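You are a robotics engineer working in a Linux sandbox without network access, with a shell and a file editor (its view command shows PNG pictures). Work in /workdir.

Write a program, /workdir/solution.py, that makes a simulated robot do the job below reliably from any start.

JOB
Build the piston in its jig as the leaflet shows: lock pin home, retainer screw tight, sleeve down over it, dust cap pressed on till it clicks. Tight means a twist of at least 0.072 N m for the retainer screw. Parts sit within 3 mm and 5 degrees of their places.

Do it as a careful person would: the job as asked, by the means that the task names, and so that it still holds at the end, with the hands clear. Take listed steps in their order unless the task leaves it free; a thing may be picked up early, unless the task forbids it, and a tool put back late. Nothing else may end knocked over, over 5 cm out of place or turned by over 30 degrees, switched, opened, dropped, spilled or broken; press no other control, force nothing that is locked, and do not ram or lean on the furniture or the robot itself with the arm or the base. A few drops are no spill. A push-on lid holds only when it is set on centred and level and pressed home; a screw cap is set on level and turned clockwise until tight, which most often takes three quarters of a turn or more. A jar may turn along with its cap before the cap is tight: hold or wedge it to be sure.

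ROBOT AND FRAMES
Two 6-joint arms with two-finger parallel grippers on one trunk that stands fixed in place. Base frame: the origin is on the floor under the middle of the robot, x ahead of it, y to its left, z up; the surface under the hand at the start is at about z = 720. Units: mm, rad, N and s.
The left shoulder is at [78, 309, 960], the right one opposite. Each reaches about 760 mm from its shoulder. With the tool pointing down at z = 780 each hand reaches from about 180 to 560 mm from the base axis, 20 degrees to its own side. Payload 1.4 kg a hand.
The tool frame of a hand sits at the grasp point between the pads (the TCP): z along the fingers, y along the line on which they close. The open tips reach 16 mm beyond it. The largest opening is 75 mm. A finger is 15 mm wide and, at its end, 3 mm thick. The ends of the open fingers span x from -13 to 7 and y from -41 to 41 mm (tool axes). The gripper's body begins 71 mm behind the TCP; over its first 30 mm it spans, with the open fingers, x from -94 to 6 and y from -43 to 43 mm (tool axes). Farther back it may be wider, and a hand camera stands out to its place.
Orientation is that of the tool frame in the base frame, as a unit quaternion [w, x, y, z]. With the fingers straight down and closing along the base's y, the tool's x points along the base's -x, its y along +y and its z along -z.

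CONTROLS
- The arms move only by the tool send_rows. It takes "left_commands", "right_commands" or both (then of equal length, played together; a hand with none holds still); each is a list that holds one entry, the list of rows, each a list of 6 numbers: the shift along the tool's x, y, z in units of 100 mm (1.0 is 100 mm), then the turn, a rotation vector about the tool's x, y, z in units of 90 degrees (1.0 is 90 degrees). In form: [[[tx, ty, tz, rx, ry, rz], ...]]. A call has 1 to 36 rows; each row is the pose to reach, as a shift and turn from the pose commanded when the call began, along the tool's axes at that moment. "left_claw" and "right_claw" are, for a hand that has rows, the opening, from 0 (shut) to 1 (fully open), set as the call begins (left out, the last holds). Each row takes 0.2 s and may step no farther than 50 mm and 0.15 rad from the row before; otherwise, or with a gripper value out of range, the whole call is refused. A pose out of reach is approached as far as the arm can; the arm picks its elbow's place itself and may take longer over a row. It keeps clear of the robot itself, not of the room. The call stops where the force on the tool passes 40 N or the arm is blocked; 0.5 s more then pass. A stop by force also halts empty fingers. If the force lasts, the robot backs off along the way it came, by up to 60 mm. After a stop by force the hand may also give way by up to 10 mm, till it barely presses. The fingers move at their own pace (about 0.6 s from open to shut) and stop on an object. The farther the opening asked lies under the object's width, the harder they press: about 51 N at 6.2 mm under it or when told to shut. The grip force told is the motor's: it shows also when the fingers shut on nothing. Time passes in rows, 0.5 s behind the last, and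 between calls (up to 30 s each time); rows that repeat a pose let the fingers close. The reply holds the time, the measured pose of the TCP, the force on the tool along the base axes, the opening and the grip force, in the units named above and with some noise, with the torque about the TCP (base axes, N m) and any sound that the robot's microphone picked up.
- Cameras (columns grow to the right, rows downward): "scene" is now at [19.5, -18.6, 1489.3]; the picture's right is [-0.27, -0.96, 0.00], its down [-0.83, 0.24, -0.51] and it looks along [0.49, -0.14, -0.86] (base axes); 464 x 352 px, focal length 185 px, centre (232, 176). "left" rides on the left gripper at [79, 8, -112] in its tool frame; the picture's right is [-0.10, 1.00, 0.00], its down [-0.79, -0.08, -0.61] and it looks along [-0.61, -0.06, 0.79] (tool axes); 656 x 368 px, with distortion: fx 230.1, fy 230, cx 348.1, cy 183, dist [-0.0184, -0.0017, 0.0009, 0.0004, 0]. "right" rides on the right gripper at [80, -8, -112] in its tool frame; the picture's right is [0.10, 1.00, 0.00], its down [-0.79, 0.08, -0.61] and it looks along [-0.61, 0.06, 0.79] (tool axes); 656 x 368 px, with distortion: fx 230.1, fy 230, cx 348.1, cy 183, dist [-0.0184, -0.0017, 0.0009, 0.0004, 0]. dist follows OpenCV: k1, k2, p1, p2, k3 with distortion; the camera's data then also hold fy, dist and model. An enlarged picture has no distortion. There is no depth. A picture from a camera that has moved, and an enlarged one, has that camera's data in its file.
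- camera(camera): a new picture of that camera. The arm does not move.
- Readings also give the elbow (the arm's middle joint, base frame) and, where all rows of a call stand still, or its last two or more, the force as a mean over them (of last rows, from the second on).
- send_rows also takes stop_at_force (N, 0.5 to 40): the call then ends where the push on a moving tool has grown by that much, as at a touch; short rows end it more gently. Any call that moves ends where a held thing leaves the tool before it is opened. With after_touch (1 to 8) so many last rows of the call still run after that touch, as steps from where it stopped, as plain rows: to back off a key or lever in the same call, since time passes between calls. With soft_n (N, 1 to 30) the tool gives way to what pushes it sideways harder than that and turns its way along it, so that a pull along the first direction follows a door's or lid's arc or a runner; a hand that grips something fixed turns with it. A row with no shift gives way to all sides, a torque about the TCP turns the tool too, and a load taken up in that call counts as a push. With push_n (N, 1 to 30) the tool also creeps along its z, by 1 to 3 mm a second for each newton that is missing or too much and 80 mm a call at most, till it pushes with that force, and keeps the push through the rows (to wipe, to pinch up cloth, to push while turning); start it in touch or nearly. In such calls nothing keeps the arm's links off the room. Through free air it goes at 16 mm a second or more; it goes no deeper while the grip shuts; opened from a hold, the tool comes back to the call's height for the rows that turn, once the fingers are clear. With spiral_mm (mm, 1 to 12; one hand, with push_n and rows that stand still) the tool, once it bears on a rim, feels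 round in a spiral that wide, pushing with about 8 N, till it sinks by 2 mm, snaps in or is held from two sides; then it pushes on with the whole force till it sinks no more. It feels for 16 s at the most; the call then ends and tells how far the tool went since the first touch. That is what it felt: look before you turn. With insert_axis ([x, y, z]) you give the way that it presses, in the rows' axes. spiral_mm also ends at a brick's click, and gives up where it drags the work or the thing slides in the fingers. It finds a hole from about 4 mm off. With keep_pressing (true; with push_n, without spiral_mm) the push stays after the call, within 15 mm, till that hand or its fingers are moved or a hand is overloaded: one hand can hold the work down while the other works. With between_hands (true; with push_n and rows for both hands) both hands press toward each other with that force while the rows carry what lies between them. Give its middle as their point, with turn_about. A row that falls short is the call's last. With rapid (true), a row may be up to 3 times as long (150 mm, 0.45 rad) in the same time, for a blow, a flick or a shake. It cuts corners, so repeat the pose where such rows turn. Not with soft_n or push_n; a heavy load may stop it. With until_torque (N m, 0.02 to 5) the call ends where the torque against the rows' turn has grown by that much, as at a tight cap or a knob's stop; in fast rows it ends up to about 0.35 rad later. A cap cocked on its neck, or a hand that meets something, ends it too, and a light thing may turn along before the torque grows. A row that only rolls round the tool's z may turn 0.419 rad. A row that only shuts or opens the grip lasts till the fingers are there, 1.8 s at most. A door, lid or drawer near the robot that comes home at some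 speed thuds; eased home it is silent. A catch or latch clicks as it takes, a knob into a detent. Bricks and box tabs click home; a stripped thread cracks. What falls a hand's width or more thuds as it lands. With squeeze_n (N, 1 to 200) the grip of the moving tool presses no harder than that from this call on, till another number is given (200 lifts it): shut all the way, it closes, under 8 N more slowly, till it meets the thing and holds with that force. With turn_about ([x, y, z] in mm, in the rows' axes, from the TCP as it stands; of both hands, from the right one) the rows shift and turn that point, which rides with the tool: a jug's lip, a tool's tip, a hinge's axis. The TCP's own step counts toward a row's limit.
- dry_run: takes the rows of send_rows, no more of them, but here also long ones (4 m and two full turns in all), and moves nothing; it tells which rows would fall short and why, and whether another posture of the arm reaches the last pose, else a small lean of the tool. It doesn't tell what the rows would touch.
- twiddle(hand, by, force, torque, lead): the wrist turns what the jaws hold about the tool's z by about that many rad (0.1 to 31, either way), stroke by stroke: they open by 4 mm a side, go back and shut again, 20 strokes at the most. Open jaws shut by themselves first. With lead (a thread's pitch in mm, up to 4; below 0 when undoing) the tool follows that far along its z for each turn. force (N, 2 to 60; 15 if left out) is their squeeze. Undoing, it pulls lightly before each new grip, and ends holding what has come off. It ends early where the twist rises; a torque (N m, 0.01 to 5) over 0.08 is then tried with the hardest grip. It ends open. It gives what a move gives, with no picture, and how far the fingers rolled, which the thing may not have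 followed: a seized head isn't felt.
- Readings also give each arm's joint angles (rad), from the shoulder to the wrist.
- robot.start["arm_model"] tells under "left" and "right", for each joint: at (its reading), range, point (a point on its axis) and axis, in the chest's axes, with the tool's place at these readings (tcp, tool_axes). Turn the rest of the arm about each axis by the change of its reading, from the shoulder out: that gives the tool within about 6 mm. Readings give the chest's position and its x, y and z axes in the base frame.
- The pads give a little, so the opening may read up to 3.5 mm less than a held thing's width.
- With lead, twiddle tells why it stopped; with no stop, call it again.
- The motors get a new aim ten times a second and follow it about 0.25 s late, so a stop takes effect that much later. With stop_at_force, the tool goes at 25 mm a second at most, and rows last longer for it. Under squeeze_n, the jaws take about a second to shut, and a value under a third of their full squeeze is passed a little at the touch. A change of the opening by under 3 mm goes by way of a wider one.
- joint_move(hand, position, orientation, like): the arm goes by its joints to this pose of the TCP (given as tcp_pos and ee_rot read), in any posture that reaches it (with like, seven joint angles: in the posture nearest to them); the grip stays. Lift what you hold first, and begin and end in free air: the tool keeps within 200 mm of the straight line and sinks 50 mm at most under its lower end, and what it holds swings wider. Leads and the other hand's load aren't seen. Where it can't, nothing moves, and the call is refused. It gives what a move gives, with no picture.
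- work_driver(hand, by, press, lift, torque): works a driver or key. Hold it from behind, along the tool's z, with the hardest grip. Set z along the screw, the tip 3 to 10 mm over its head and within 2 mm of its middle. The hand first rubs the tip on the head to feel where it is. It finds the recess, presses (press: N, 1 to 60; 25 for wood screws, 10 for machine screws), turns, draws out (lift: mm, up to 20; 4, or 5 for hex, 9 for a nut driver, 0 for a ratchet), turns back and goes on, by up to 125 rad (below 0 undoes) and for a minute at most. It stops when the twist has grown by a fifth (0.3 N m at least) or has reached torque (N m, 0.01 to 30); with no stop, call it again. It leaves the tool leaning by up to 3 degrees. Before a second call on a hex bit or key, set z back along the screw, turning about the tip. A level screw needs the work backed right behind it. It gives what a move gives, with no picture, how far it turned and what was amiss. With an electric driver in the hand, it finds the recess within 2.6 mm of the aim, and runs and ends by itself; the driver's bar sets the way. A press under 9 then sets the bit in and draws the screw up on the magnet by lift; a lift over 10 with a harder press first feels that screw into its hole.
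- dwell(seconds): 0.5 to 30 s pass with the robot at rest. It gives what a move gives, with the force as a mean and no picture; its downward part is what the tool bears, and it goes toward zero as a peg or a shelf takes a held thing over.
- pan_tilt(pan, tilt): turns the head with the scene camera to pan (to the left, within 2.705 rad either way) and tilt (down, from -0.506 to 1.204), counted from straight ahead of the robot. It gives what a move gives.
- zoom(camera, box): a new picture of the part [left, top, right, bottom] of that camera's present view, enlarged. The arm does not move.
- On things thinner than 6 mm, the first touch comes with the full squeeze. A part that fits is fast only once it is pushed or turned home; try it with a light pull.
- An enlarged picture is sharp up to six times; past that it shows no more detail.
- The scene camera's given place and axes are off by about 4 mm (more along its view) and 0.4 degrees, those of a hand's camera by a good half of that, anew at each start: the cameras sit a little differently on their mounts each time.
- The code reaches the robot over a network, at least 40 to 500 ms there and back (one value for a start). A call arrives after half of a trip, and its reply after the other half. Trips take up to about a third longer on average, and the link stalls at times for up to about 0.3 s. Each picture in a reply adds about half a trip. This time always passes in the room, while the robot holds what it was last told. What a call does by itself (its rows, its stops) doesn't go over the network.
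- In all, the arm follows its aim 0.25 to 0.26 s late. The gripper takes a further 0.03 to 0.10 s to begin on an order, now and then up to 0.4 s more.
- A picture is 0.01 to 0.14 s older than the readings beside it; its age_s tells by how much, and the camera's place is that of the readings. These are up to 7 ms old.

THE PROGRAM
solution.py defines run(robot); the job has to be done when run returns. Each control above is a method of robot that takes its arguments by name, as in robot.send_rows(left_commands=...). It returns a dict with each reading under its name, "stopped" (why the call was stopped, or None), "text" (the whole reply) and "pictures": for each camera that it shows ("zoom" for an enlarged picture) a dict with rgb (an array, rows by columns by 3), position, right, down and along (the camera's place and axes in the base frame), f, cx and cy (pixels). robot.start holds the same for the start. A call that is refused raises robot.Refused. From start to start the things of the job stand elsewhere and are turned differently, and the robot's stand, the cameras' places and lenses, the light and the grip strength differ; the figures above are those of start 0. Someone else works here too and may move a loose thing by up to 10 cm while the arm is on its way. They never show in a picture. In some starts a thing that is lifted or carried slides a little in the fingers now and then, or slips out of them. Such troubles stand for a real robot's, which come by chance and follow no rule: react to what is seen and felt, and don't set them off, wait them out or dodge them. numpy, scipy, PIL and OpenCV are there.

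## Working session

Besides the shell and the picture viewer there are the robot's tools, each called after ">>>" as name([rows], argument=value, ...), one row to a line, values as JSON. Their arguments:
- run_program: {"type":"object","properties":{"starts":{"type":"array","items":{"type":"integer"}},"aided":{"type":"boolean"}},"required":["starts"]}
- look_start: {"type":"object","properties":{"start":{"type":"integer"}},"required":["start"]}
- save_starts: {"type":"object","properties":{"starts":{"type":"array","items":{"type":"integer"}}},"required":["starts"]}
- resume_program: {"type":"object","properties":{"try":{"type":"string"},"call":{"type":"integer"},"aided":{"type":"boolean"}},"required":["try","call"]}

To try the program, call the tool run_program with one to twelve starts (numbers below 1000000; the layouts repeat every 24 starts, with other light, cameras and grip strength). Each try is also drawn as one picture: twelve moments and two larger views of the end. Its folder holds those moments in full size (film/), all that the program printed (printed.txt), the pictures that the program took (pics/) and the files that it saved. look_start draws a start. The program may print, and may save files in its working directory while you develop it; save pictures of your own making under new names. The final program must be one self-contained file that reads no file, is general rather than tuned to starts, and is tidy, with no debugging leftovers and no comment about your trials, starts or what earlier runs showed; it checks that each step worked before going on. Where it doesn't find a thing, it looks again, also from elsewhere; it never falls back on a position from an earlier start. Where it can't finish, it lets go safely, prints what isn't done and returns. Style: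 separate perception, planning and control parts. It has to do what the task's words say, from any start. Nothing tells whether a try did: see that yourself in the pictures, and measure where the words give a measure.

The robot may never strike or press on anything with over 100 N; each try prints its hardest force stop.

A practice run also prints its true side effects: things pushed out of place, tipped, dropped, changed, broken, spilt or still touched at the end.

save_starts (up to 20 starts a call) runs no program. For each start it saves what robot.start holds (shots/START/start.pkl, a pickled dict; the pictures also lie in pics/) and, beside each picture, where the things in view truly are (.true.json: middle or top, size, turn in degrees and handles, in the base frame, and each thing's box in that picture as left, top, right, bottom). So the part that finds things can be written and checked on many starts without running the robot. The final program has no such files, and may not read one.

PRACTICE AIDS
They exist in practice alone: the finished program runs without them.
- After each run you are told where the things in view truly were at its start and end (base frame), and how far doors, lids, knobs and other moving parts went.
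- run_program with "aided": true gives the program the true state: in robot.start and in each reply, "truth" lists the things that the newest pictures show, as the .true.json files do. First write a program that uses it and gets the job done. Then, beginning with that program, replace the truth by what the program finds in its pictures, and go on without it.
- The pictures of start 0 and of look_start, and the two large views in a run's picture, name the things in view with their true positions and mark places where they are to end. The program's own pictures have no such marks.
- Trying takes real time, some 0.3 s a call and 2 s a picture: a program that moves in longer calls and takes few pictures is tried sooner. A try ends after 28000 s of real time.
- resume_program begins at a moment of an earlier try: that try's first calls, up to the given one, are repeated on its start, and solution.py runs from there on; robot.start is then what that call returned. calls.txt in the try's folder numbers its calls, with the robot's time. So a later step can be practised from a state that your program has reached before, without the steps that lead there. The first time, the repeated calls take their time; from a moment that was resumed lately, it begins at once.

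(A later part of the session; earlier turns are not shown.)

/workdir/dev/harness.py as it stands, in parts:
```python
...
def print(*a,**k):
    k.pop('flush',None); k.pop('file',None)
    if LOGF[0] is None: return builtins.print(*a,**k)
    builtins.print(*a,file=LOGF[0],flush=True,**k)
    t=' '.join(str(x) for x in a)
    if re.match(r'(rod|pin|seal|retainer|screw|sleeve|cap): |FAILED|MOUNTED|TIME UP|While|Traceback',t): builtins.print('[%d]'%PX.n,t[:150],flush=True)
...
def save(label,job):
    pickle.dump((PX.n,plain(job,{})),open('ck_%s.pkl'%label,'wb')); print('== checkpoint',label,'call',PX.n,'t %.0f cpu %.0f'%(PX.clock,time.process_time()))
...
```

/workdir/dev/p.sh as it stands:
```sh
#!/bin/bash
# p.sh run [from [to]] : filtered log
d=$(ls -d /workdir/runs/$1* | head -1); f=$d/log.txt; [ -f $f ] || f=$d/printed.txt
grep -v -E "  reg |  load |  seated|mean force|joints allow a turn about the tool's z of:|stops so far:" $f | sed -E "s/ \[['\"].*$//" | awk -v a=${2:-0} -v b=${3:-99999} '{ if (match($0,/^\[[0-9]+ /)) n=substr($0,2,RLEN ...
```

```bash
cd /workdir; sed -n '/^\[120 /,/^\[162 /p' runs/036_start116/log.txt | sed -E 's/ +/ /g' | cut -c1-140; sed -n '/^\[53[0-9] /,/^\[577 /p' runs/036_start116/log.txt | sed -E 's/ +/ /g' | cut -c1-140 | head -50; cd dev; python3 vw.py 036_start116 '*c162_*' '*c337_*'  -c 2 -s 0.95; python3 - <<'E'
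from PIL import Image
im=Image.open('/tmp/a.png'); print(im.size)
E
```

```text
[120 366s] load rod 1 edges [0.57] change [-0.19 -2.1 -0.19] [ 0.76 -0.17 3.72] w 45.8
[124 385s] reg right 0.74 [-0.27 -0.62 1.39 -0.08 -0.02 -0.01]
[126 385s] reg left 0.71 [ 0.02 -0.21 0.65 -0.05 -0.07 -0.05]
[127 385s] load rod 2 edges [0.64 0.35] change [ 0.62 1.14 -0.31] [-1.31 0.66 0.34] w 45.8
[127 385s] measure rod tip [-3.06 0.35 75.26] axis [ 1.72 -0.92] spin -0.5
[128 391s] line r off [ 0.77 -0.66 -3.72] rot [-0.04 -0.18 -0.2 ]
[133 405s] line_up True lead 1 miss [-0.25 -1.1 -0.27 -0.72 -0.12 -0.06]
[134 405s] reg right 0.86 [ 1.15 -1.47 1.28 -0.13 -0.21 -0.13]
[136 405s] reg left 0.73 [ 0.19 0.43 0.39 -0.01 -0.04 0.02]
[137 405s] load rod 2 edges [0.61 0.35] change [-0.35 -0.19 -0.22] [ 0.3 -0.44 -0.64] w 45.8
[137 405s] measure rod tip [ 0.84 3.61 70.88] axis [-0.23 -0.88] spin 0.1
[140 417s] line_up True lead 1 miss [ 0.72 -0.15 0.57 0.19 -0.14 -0.02]
[141 417s] reg right 0.82 [ 0.41 0.34 1.05 0.05 -0.16 -0.02]
[143 417s] reg left 0.73 [ 0.09 0.2 0.12 0. -0.03 -0. ]
[144 417s] load rod 2 edges [0.62 0.37] change [-0.14 -0.16 -0.18] [ 0.18 -0.13 0.24] w 45.8
[144 417s] measure rod tip [ 0.14 1.21 68.69] axis [-0.21 -0.18] spin -0.0
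[144 417s] line_up False lead 1 miss [ 0.75 -0.11 0.6 0.4 -0.21 0.04]
[145 424s] advance (1.0,) off [-1.13 -0.33 2.24] rot [-0.19 0.12 -0.17]
[146 426s] advance (3.0,) off [-1.62 -1.4 0.88] rot [-0.44 0.31 -0.18]
[147 428s] lean F 0.0 off [-0.73 -2.74 7.99] rot [-1.5 -0.52 0.42] read [-1.1 3.1 4.8]
[148 430s] lean F 1.2 off [-2.47 -0.53 2.59] rot [-1.04 -0.06 0.44] read [-2.5 -1.8 3.9]
[149 434s] lean F 2.1 off [-2.73 -0.1 1.86] rot [-0.65 -0.04 0.18] read [-1.3 2.5 6.8]
[150 437s] lean F 2.0 off [-2.63 -0.36 3.45] rot [-0.96 0.26 0.73] read [-1.3 3.8 7.9]
[151 441s] lean F 2.2 off [-1.48 -1.11 3.75] rot [-0.46 -0.69 -0.29] read [-4.4 -2.5 5.5]
[152 445s] lean F 3.4 off [-1.27 -0.81 3.24] rot [-0.96 -0.02 0.64] read [-3.5 0.3 7. ]
[153 448s] lean F 4.6 off [-0.75 -0.57 2.72] rot [ 0.02 -0.41 -0.43] read [-6.5 -5. 7.4]
[154 452s] lean F 6.2 off [ 0.07 -0.79 2.11] rot [-0.48 0.36 0.61] read [-2.2 1.8 12. ]
[155 455s] lean F 5.8 off [-1.08 0.15 3.66] rot [ 0.3 -0.18 -0.34] read [-0.3 0.8 10.1]
[156 459s] lean F 8.1 off [-0.35 -0.97 2.68] rot [-0.26 0.77 0.54] read [-2. 0.6 13. ]
[157 463s] lean F 8.1 off [-0.42 -0.04 2.82] rot [ 0.9 0.12 -0.77] read [-1.8 -1. 12.7]
[157 463s] feed None left 48.6
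[159 464s] reg right 0.83 [-1.37 0.92 -1.3 0.01 0.16 0.11]
[161 464s] reg left 0.70 [ 0.28 0.56 -0.09 0.05 -0.03 0.03]
[162 464s] load rod 2 edges [0.53 0.42] change [0.62 0.83 0.92] [-0.85 0.56 -1.42] w 45.8
[530 1288s] line r off [-2.06 -0.6 -2.91] rot [-0.14 0.54 0.03]
[531 1288s] load seal 1 edges [0.84] change [-0.01 -0.05 -0.01] [0.57 0.18 0.56] w 48.4
[534 1303s] reg right 0.72 [ 0.24 -0.56 -0.76 -0.06 0.01 -0.09]
[536 1303s] reg left 0.76 [-0.22 -1.14 -0.2 -0.11 0.06 -0.09]
[537 1303s] seated rod edges [0.64 0.58] at [ 0.41 -0.34 80.25] axis [-0.02 -0.02 57.3 ]
[537 1303s] load seal 2 edges [0.76 0.45] change [ 0.28 -0.18 -0. ] [ 0.38 0.38 -0.55] w 48.4
[537 1303s] measure seal tip [ 0.19 -1.95 19.15] axis [-0.27 -0.08] spin 29.6
[538 1308s] line r off [0.2 1.49 3.3 ] rot [-0.1 -0.11 0.01]
[544 1323s] line_up True lead 1 miss [ 0.09 -0.63 -0.14 0.28 0.13 -0.17]
[545 1323s] reg right 0.70 [ 0.49 -0.16 0.41 -0.01 -0.09 -0.07]
[547 1323s] reg left 0.75 [ 0.31 -0.17 0.08 -0.06 0.01 0.03]
[548 1323s] seated rod edges [0.62 0.62] at [ 0.55 -0.34 80.23] axis [-0. -0.02 57.3 ]
[548 1323s] load seal 2 edges [0.63 0.45] change [ 2.98 -3.15 0.03] [ 0.02 0.12 -0.44] w 48.4
[548 1323s] measure seal tip [0.78 0.76 9.6 ] axis [-3.65 -2.91] spin 30.3
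[549 1330s] line r off [ 0.36 -0.41 0.94] rot [ 0.04 -0.47 -0.26]
[553 1341s] line_up True lead 1 miss [ 0.82 0.08 -0.71 -0.14 0.31 0.71]
[554 1341s] reg right 0.73 [-0.73 0.68 -0.6 0.07 0.1 0.02]
[556 1341s] reg left 0.75 [ 0.21 0.12 -0.01 -0.02 0.01 0.03]
[557 1341s] seated rod edges [0.68 0.57] at [ 0.42 -0.27 80.38] axis [-0.02 -0.04 57.3 ]
[557 1341s] load seal 2 edges [0.74 0.41] change [ 1.15 -1.78 -0.01] [0.4 0.21 0.35] w 48.4
[557 1341s] measure seal tip [ 1.95 0.11 12.41] axis [-2.74 -1.59] spin 29.0
[558 1351s] line r off [0.78 0.16 4.77] rot [ 0.51 -0.36 0.41]
[563 1364s] line_up True lead 1 miss [ 0.02 0.48 -0.03 -0.2 0.06 0.76]
[564 1364s] reg right 0.70 [ 0.94 -1.22 -0.09 -0.03 -0.05 -0.16]
[566 1364s] reg left 0.75 [ 0.11 -0.24 0.23 -0.03 -0.02 -0.02]
[567 1364s] seated rod edges [0.62 0.62] at [-0.29 0.05 80.25] axis [-0.04 -0.03 57.3 ]
[567 1364s] load seal 2 edges [0.74 0.44] change [ 0.72 -0.8 0. ] [ 0.12 0.1 -0.12] w 48.4
[567 1364s] measure seal tip [1.01 0.88 9.63] axis [-1.26 -1.34] spin 29.1
[567 1364s] line_up False lead 1 miss [ 0.41 0.2 -0.08 -0.69 0.53 0.64]
[568 1372s] advance (1.0,) off [-1.68 -0.88 1.6 ] rot [ 0.69 -0.45 -0.93]
[569 1374s] lean F 0.0 off [1.84 0.59 7.8 ] rot [ 0.2 -0.88 0.09] read [-3.7 -2.3 1.1]
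[570 1376s] lean F 1.2 off [5.33 2.72 5.68] rot [ 0.68 -1.22 -0.05] read [-0.7 -0.6 2.6]
[571 1379s] lean F 2.2 off [-5.57 -0.82 1.04] rot [-0.33 0.95 -0.59] read [-2.9 -0.7 1.9]
[571 1379s] feed None left 0.0
[573 1381s] reg right 0.71 [-1.41 1.77 0.42 0.13 0.09 0.2 ]
[575 1381s] reg left 0.72 [ 0.2 0.14 -0. -0.01 -0. 0.03]
[576 1381s] seated rod edges [0.31 0.46] at [-0.36 -0.09 80.02] axis [ 0.03 -0.01 57.3 ]
[576 1381s] load seal 2 edges [0.69 0.41] change [ 1.95 -2.18 0.06] [0.38 0.25 0.16] w 48.5
[576 1381s] measure seal tip [-2.11 -1.91 0.71] axis [-1.72 -1.62] spin 29.2
seal: the right arm cannot reach there
[578 1394s] load seal 1 edges [0.79] change [-0.38 0.49 -0.01] [-0.39 -0.09 0.49] w 48.5
[579 1399s] line r off [4.14 1.43 2.67] rot [ 0.35 -0.53 -0.09]
[581 1402s] jaws r 66.6 -> 66.1
[582 1406s] line r off [5.02 1.45 3.57] rot [ 0.03 -0.14 0.01]
[596 1415s] likely seal [[378.0, -222.0, 735.0]]
[597 1424s] jaws r 75.0 -> 75.0
[599 1428s] examine seal right {'fallen': True} 0.71 at [ 374.34 -221.4 745.45] [-0. 0. 1.] moved [-3.37 0.81 10.52] turn [ 0. -0.24 0.03] d
[599 1428s] choose seal right hold 0 seat cost 2.1 spare 17 skew 0 tilt 20 slope 0 | tilt 19 slope 0
[601 1437s] examine seal right 0.78 at [ 373.54 -221.1 745.45] [-0. 0. 1.] moved [-0.8 0.3 0. ] turn [-0.22 0.01 -0.14] dz 0.4 scores [0.78]
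[602 1440s] line r off [0.45 0.1 0.13] rot [ 0.32 -0.04 -0.57]
029_c162_me_rod_r.pkl 030_c162_me_rod_r.pkl 031_c162_me_rod_l.pkl 032_c162_me_rod_l.pkl 093_c337_me_rod_r.pkl 094_c337_me_rod_r.pkl 095_c337_me_rod_l.pkl 096_c337_me_rod_l.pkl (1246, 1416)
```

View /tmp/a.png

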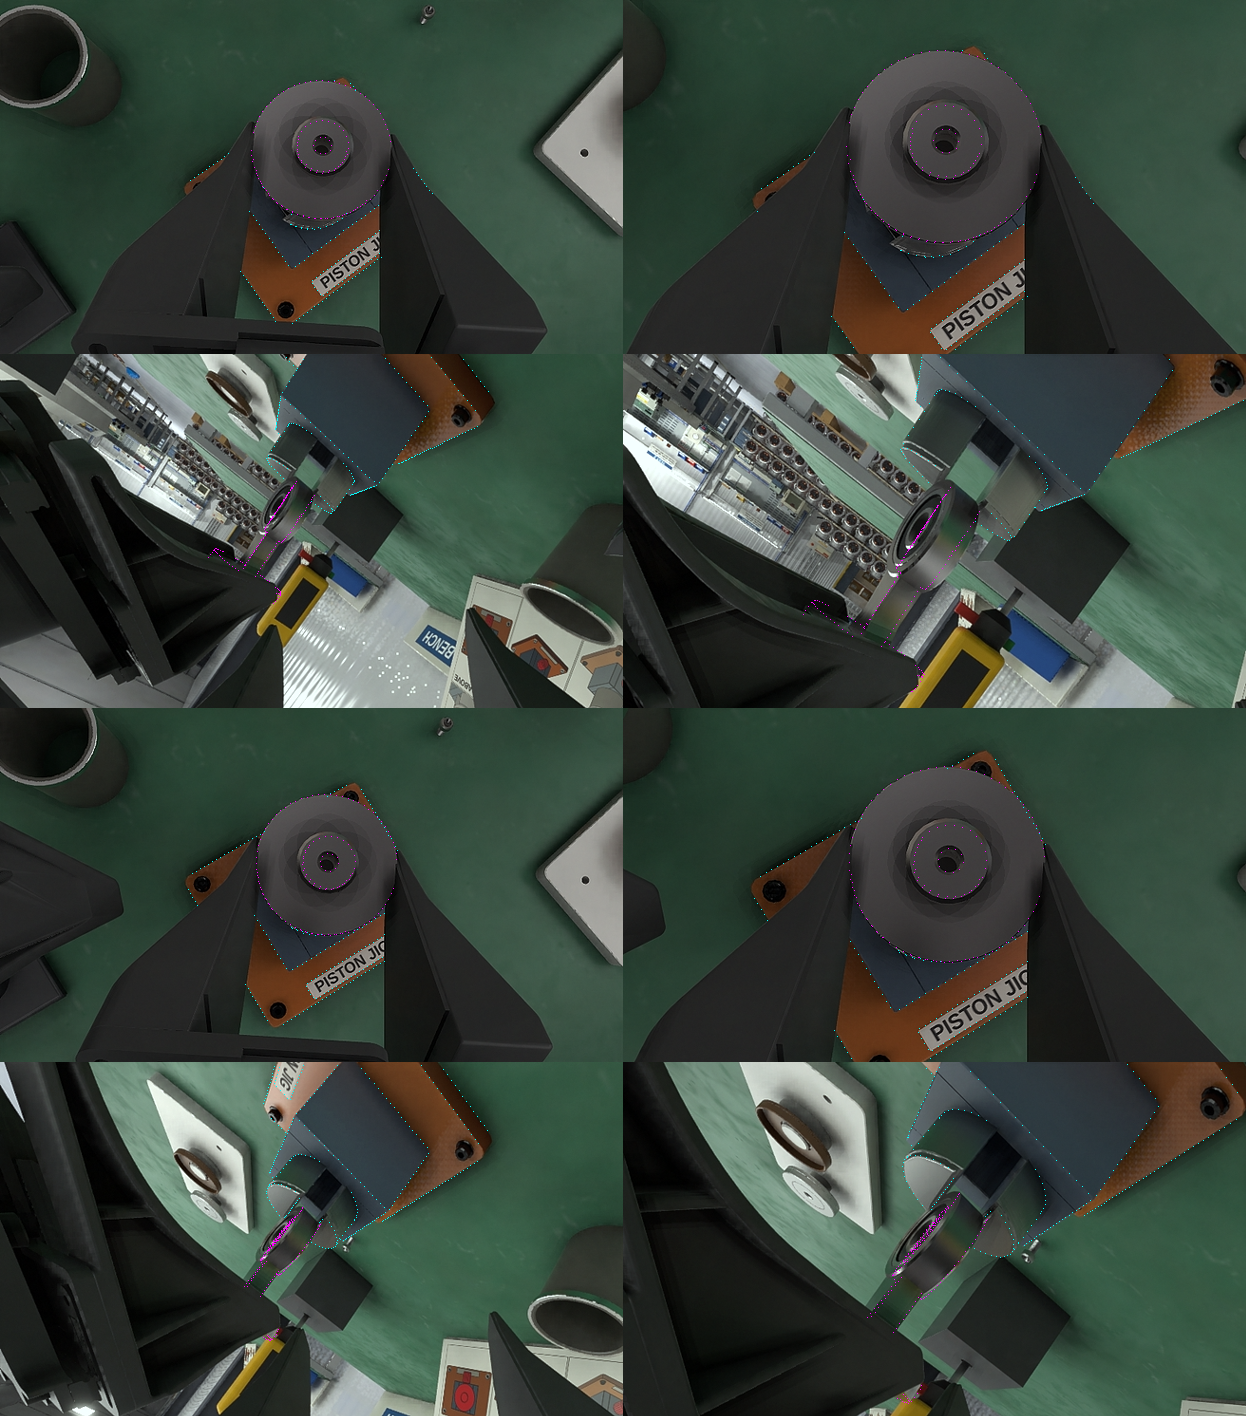

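```bash
cd /workdir; grep -n "reply" runs/036_start114/log.txt | cut -c1-200; W=150 X="line_up|line [lr]|lean" dev/p.sh 036_start114 45 215 | sed -E 's/ +/ /g' | cut -c1-125 | grep -vE "jaws|refine" | head -50; echo; W=150 X="line_up|line [lr]|lean" dev/p.sh 036_start115 125 260 | sed -E 's/ +/ /g' | cut -c1-125 | grep -vE "jaws|refine" | head -40
```

```text
129:   [reply 192] stopped in row 14 (left hand): the force on the tool passed its limit at 40 N (the readings are from after the heard None False
510:   [reply 633] stopped in row 12 (left hand): the held thing left the tool; the commanded pose is now the measured one heard None False
661:   [reply 806] None heard snap False
[54 166s] choose rod left hold 0 LAY cost 6.7 spare 17 skew 0 tilt -34 slope 2 | tilt -34 slope 0
[56 174s] examine rod left 0.57 at [243.08 284.59 741.38] [-0.97 -0.23 0.08] moved [-0.39 1.72 0.22] turn [-3.96 -0.16 -0.01]
[61 191s] advance (-0.3,) off [3.19 0.63 0.32] rot [-0.04 -0.4 -0.17]
[72 220s] choose rod left hold 0 seat cost 3.9 spare 17 skew 0 tilt -37 slope 0 | tilt 48 slope 0
[76 232s] examine rod left 0.45 at [345.59 277.96 741.38] [-0.02 1. 0.08] moved [ 5.59 -2.04 0. ] turn [ 0.4 -2.8 0.83] dz -2
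[90 271s] measure rod tip [-2.78 9.09 69.73] axis [ 0.96 -3.14] spin 0.5
[98 285s] measure rod tip [ 2.18 -0.87 70.99] axis [0.04 0.49] spin 0.5
[99 292s] advance (1.0,) off [0.6 0.17 4.29] rot [-0.21 0.52 0.53]
[100 294s] advance (3.0,) off [0.68 0.16 4.22] rot [-0.25 0.56 0.52]
[105 296s] measure rod tip [ 1.01 -0.4 66.82] axis [0.78 0.66] spin 0.8
[116 337s] feed None left 54.6
[121 338s] measure rod tip [ 0.77 -2.39 66.42] axis [-0.04 -0.27] spin 0.2
[127 347s] measure rod tip [-1.14 2.37 71.09] axis [0.35 0.16] spin 0.2
[133 358s] measure rod tip [ 2.34 -0.21 71.74] axis [0.06 0.53] spin -0.1
[134 365s] advance (1.0,) off [0.3 0.93 3.61] rot [-0.23 0.68 -0.13]
[135 367s] advance (3.0,) off [0.45 0.86 3.56] rot [-0.27 0.68 -0.1 ]
[140 369s] measure rod tip [ 1.1 0.59 66.63] axis [0.72 0.17] spin -0.1
[151 409s] feed None left 54.8
[156 410s] measure rod tip [ 1.04 -1.78 66.51] axis [-0.17 0.05] spin 0.2
[163 423s] measure rod tip [-1.37 2.83 70. ] axis [-0.33 -0.33] spin 0.2
[168 431s] measure rod tip [ 3.42 0.52 68.98] axis [-0.82 -0.31] spin 2.2
[174 440s] measure rod tip [ 2.68 -0.97 73.1 ] axis [-0.73 0.15] spin 1.6
[175 448s] advance (1.0,) off [-1.69 0.81 1.07] rot [0.39 0.54 1.61]
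 [reply 192] stopped in row 14 (left hand): the force on the tool passed its limit at 40 N (the readings are from after the h
[195 506s] feed None left -2.6
[200 508s] measure rod tip [0.52 1.97 4.6 ] axis [-0.91 -2.75] spin -1.2
[207 516s] inspect rod score 0.40 edges 0.57 worst 0.53 col 0.81 [-0.2 0.4 0.16 0.04 -0.37 -1.26] misfit [0.16 0.45 0.37]
== checkpoint rod call 207 t 516 cpu 111
== real 826
[215 531s] choose pin left hold 0 seat cost 4.0 spare 18 skew 0 tilt 9 slope 0 | tilt 14 slope 0

[128 343s] inspect rod score 0.37 edges 0.51 worst 0.49 col 0.88 [-0.47 -0.19 0.22 -0.03 -0.58 0.22] misfit [0.22 0.51 0.58]
== checkpoint rod call 128 t 343 cpu 69
== real 577
[136 360s] choose pin left hold 0 seat cost 7.0 spare 18 skew 0 tilt 13 slope 9 | tilt 14 slope 0
[139 372s] examine pin left 0.42 at [339.88 174.26 729.38] [-0.73 -0.68 -0.1 ] moved [-0.71 0.57 0. ] turn [-0.02 0.01 -0.6 ]
[144 384s] advance (-0.3,) off [ 2.24 -1.52 0.57] rot [-0.27 -0.28 -0.2 ]
[145 386s] advance (-0.3,) off [ 4.14 -2.7 0.04] rot [-0.43 -0.74 -0.26]
[150 397s] advance (-3,) off [ 2.96 -3.94 4.24] rot [-0.43 -0.86 -0.33]
[151 399s] advance (-0.3,) off [ 0.15 -2.79 0.11] rot [-0.11 -0.15 -0.39]
[160 422s] measure pin tip [ 3.33 -0.89 -70.68] axis [1.63 0.2 ] spin 9.6
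[166 430s] measure pin tip [ 0.5 -3.8 -60.41] axis [ 0.27 -1.44] spin 10.2
[167 437s] advance (1.0,) off [-2.89 1.99 -1.37] rot [ 0.18 0.58 -0.64]
[168 439s] advance (3.0,) off [-2.66 2.68 -2.11] rot [-0.04 0.99 -0.53]
[173 441s] measure pin tip [ 1.78 2.09 -55.79] axis [ 0.93 -0.7 ] spin 9.8
[179 449s] measure pin tip [ 8.19 2.23 -66.96] axis [ 0.38 -0.01] spin 10.5
[184 455s] measure pin tip [ 0.1 -5. -61.89] axis [ 0.41 -0.91] spin 10.2
[185 461s] advance (1.0,) off [-3.34 1.64 -0.63] rot [0.25 0.8 0.05]
[186 463s] advance (3.0,) off [-2.92 2.89 -1.46] rot [0. 1.31 0.22]
[191 465s] measure pin tip [ 1.72 2.73 -56.11] axis [1.28 0.18] spin 10.1
[198 477s] measure pin tip [ 5.16 1.67 -68.14] axis [-2.07 0.19] spin 10.4
[205 489s] measure pin tip [ -2.19 -5.84 -60.74] axis [-2.12 -0.87] spin 9.8
[212 500s] measure pin tip [ 0.15 -4.42 -60.6 ] axis [ 0.03 -0.52] spin 10.2
[213 506s] advance (1.0,) off [-3.07 -0.36 -0.28] rot [-0.04 0.15 0.18]
[214 508s] advance (3.0,) off [-2.18 0.85 -1.25] rot [-0.25 0.54 0.36]
[219 510s] measure pin tip [ 0.69 0.39 -54.46] axis [0.18 0.49] spin 9.6
[225 526s] feed None left 0.8
[230 527s] measure pin tip [ 5.16 0.08 -22.56] axis [ 3.06 -0.03] spin 10.2
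[237 538s] inspect pin score 0.40 edges 0.46 worst 0.45 col 0.94 [ 1.41 0.15 -22.9 -0.27 0.73 10.19] misfit [22.9 1.42 0.78]
[237 538s] push left cost 6.8 z [ 0.76 -0.1 -0.64] y [0.56 0.61 0.56] lever [1.51]
[256 593s] feed None left -17.3
```

```bash
cd /workdir; sed -n '/^\[174 /,/^\[200 /p' runs/036_start114/log.txt | sed -E 's/ +/ /g' | cut -c1-130; sed -n '/^\[237 /,/^== checkpoint pin/p' runs/036_start115/log.txt | sed -E 's/ +/ /g' | cut -c1-130; cd dev; python3 vw.py 036_start114 '*c105_*' '*c156_*'  -c 2 -s 0.95; python3 - <<'E'
from PIL import Image
im=Image.open('/tmp/a.png'); w,h=im.size; o=Image.new('RGB',(w,h//2))
for k in range(4): o.paste(im.crop((w//2,k*h//4,w,(k+1)*h//4)),((k%2)*w//2,(k//2)*h//4))
o.save('/tmp/a.png')
E
```

```text
[174 440s] load rod 2 edges [0.49 0.45] change [-0.05 -0.23 1.31] [0.5 0.4 0.05] w 45.6
[174 440s] measure rod tip [ 2.68 -0.97 73.1 ] axis [-0.73 0.15] spin 1.6
[174 440s] line_up False lead 1 miss [-0.79 -0.07 -0.63 -0.14 0.17 -1.79]
[175 448s] advance (1.0,) off [-1.69 0.81 1.07] rot [0.39 0.54 1.61]
[176 450s] lean F 0.0 off [-2.62 -1.43 5.31] rot [-0.75 0.48 0.02] read [-2.6 2.2 1.1]
[177 452s] lean F 0.0 off [-3.04 -2.63 7.93] rot [-0.82 0.41 -0.28] read [-0.9 1.8 3.3]
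[178 454s] lean F 1.2 off [-2.9 -0.87 2.43] rot [-0.59 0.45 -0.17] read [-3.6 0.6 2.1]
[179 456s] lean F 1.2 off [-3.27 -1.94 3.65] rot [-0.58 0.44 -0.28] read [-1.8 1. 3.1]
[180 459s] lean F 2.2 off [-0.33 1.7 -0.43] rot [ 0.35 -0.5 -0.69] read [-1.5 -0.2 3.5]
[181 463s] lean F 2.0 off [-1.49 0.87 3.57] rot [ 0.26 -0.2 -0.59] read [-1.1 0.7 4.8]
[182 466s] lean F 2.1 off [-0.87 0.68 3.17] rot [ 0.2 -0.35 -0.59] read [-2.4 1.1 4.9]
[183 470s] lean F 3.2 off [-0.39 1.14 -1.99] rot [ 0.37 -0.67 -0.97] read [-2.7 0.5 3.6]
[184 473s] lean F 3.0 off [-1.47 1. 2.62] rot [ 0.41 -0.43 -0.85] read [0.6 0.9 7.1]
[185 477s] lean F 4.2 off [-0.99 0.62 1.86] rot [ 0.31 -0.53 -0.84] read [-1.1 0.5 6.2]
[186 480s] lean F 4.2 off [-1.8 0.98 3.24] rot [ 0.39 -0.39 -0.86] read [ 0. -0.4 6.2]
[187 484s] lean F 5.8 off [-1.57 1.52 0.93] rot [ 0.63 -0.48 -0.84] read [-1.1 -1.3 8. ]
[188 488s] lean F 5.8 off [-2.07 1.48 3.63] rot [ 0.65 -0.33 -0.74] read [-0.5 -0.5 9.5]
[189 491s] lean F 8.1 off [-1.66 1.89 3.02] rot [ 0.77 -0.44 -0.71] read [-3.2 -0.1 11.9]
[190 495s] lean F 8.2 off [ 0.03 3.35 -19.02] rot [ 2.62 -1.44 -1.32] read [-0.9 -2.6 3.7]
[191 498s] lean F 8.0 off [-1.61 3.07 -0.01] rot [ 1.83 -0.7 -0.63] read [ 0.5 -2.4 10.5]
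 [reply 192] stopped in row 14 (left hand): the force on the tool passed its limit at 40 N (the readings are from after the heard 
[195 506s] feed None left -2.6
[197 508s] reg left 0.57 [-0.14 -0.87 0.86 -0.17 0.01 -0.08]
[199 508s] reg right 0.71 [-0.07 0.99 -0.36 0.05 0.05 0.05]
[200 508s] load rod 2 edges [0.57 0.55] change [ 1.49 -0.19 -0.25] [0.82 1.21 0.04] w 45.6
[237 538s] inspect pin score 0.40 edges 0.46 worst 0.45 col 0.94 [ 1.41 0.15 -22.9 -0.27 0.73 10.19] misfit [22.9 1.42 0.78]
[237 538s] push left cost 6.8 z [ 0.76 -0.1 -0.64] y [0.56 0.61 0.56] lever [1.51]
[239 548s] jaws l 0 -> 0.0
[241 557s] reg left 0.55 [ 0.19 1.76 -1.19 0.39 0.06 0.01]
[242 559s] line l off [ 1.95 -6.36 5.32] rot [-1.19 -0.86 -0.05]
[243 561s] line l off [-1.12 2.93 -1.69] rot [ 0.37 0.21 -0.01]
[245 566s] line_up True lead 0 miss [-0.22 0.09 -0.05 0.22 0.15 0.02]
[246 568s] lean F 0.0 off [-1.02 0.96 -1.09] rot [ 0.18 0.17 -0.06] read [-0.9 1.8 0.4]
[247 570s] lean F 0.0 off [-1.48 0.61 1.2 ] rot [ 0.18 -0.07 -0.07] read [-2.3 3.3 1.7]
[248 572s] lean F 0.0 off [-0.75 -1.12 1.94] rot [-0.05 -0.22 -0.14] read [-1.7 3.7 1.4]
[249 574s] lean F 0.0 off [-2.09 1.16 1.4 ] rot [ 0.11 0.1 -0.27] read [-2.2 3. 2.6]
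[250 576s] lean F 0.0 off [ 0.13 -1.58 2.16] rot [-0.19 -0.14 -0.15] read [-2.2 1.6 2.2]
[251 578s] lean F 0.0 off [-1.77 -2.16 1.86] rot [ 0.11 -0.18 -0.48] read [-2.8 2.1 1.6]
[252 580s] lean F 0.0 off [-4.65 -2.78 0.73] rot [-0. 0.26 -0.68] read [-2.5 2.5 2.3]
[253 582s] lean F 1.2 off [-3.13 -2.37 1.05] rot [ 0.12 0.22 -0.64] read [-5.8 2.5 1.7]
[254 586s] lean F 2.1 off [-2.66 -1.01 1.21] rot [ 1.18 -0.16 -1.03] read [-6.7 3.7 1.5]
[255 589s] lean F 2.3 off [-3.8 9.35 -2.75] rot [2.26 0.13 0.86] read [-3.7 -1.4 1.6]
[256 593s] lean F 3.4 off [ 17.58 -23.3 18.47] rot [-6.09 -3.8 -0.79] read [ 0. 1. -1.9]
[256 593s] feed None left -17.3
[258 597s] line l off [-1.34 5.26 -7.48] rot [0.8 0.27 0.11]
[260 603s] reg left 0.49 [ 0.19 -0.13 0.31 -0.04 -0.04 0.02]
[262 603s] reg right 0.71 [ 0.28 0.59 0.22 -0.06 -0.18 0.13]
[263 603s] inspect pin score 0.39 edges 0.50 worst 0.50 col 0.83 [ 0.3 1.75 -4.79 1.76 -0.85 10.19] misfit [4.79 1.77 1.95]
[263 603s] push left cost 6.4 z [ 0.66 0.12 -0.75] y [ 0.36 -0.92 0.17] lever [1.41]
[265 615s] jaws l 0 -> 0.0
[267 620s] reg left 0.72 [-0.37 -0.53 -0.48 -0.34 0.11 0.14]
[268 623s] line l off [ 1.34 -0.54 1.79] rot [-0.13 -0.18 0.1 ]
[271 630s] line_up True lead 0 miss [ 0.25 0.1 0.07 0.19 -0.4 -0.09]
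[272 632s] lean F 0.0 off [-0.91 1.37 -2.32] rot [ 0.3 0.1 -0.16] read [-0.1 0. 0.6]
[273 634s] lean F 0.0 off [-0.86 0.98 0.55] rot [ 0.59 0.12 -0.37] read [-1.8 3. 1.6]
[274 636s] lean F 0.0 off [-4.07 -2.27 -1.2 ] rot [ 0.43 0.51 -0.75] read [-3.3 2.9 1.3]
[275 638s] lean F 0.0 off [-4.79 -1.63 -1.21] rot [-0.07 0.5 -0.16] read [-2.3 1.7 0.7]
[276 640s] lean F 1.2 off [-3.25 -1.88 -0.28] rot [ 0.17 0.48 -0.42] read [-4.6 0.1 0.3]
[277 644s] lean F 2.1 off [-3.03 0.17 0.61] rot [ 0.87 -0.17 -0.34] read [-4.9 -1.5 0.5]
[278 648s] lean F 2.1 off [-3.03 0.61 0.83] rot [ 0.65 -0.3 -0.03] read [-6.6 1.6 0.9]
[279 651s] lean F 3.1 off [-2.53 -0.81 0.96] rot [ 1.41 -0.1 -1.06] read [-6.1 -1.5 0. ]
[280 655s] lean F 3.0 off [-2.91 -0.98 1.53] rot [-0.07 -0.69 0.17] read [-7.8 1.2 0.2]
[281 658s] lean F 3.9 off [-2.63 -2.1 1.08] rot [ 1.29 -0.26 -1.27] read [-7.6 -1.3 0.8]
[282 662s] lean F 5.2 off [-2.51 1.52 0.08] rot [ 0.02 -0.69 0.69] read [-8.3 1.3 1.3]
[283 666s] lean F 5.1 off [-2.37 -0.09 0.15] rot [ 1.54 -0.25 -1.03] read [-8.4 -1.5 0.1]
[283 666s] feed None left 1.4
[285 670s] line l off [-1.77 7.48 -8.47] rot [ 1.45 0.8 -0.13]
[287 675s] reg left 0.72 [ 0.61 0.39 0.42 0.19 -0.08 -0.05]
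[289 675s] reg right 0.75 [ 0.11 -0.03 1.01 0.06 0.02 -0.14]
[290 675s] inspect pin score 0.39 edges 0.49 worst 0.44 col 0.90 [ 0.07 0.27 -0.34 0.05 0.62 10.18] misfit [0.34 0.28 0.62]
== checkpoint pin call 290 t 675 cpu 122
016_c105_me_rod_l.pkl 017_c105_me_rod_l.pkl 018_c105_me_rod_r.pkl 019_c105_me_rod_r.pkl 036_c156_me_rod_l.pkl 037_c156_me_rod_l.pkl 038_c156_me_rod_r.pkl 039_c156_me_rod_r.pkl 
```

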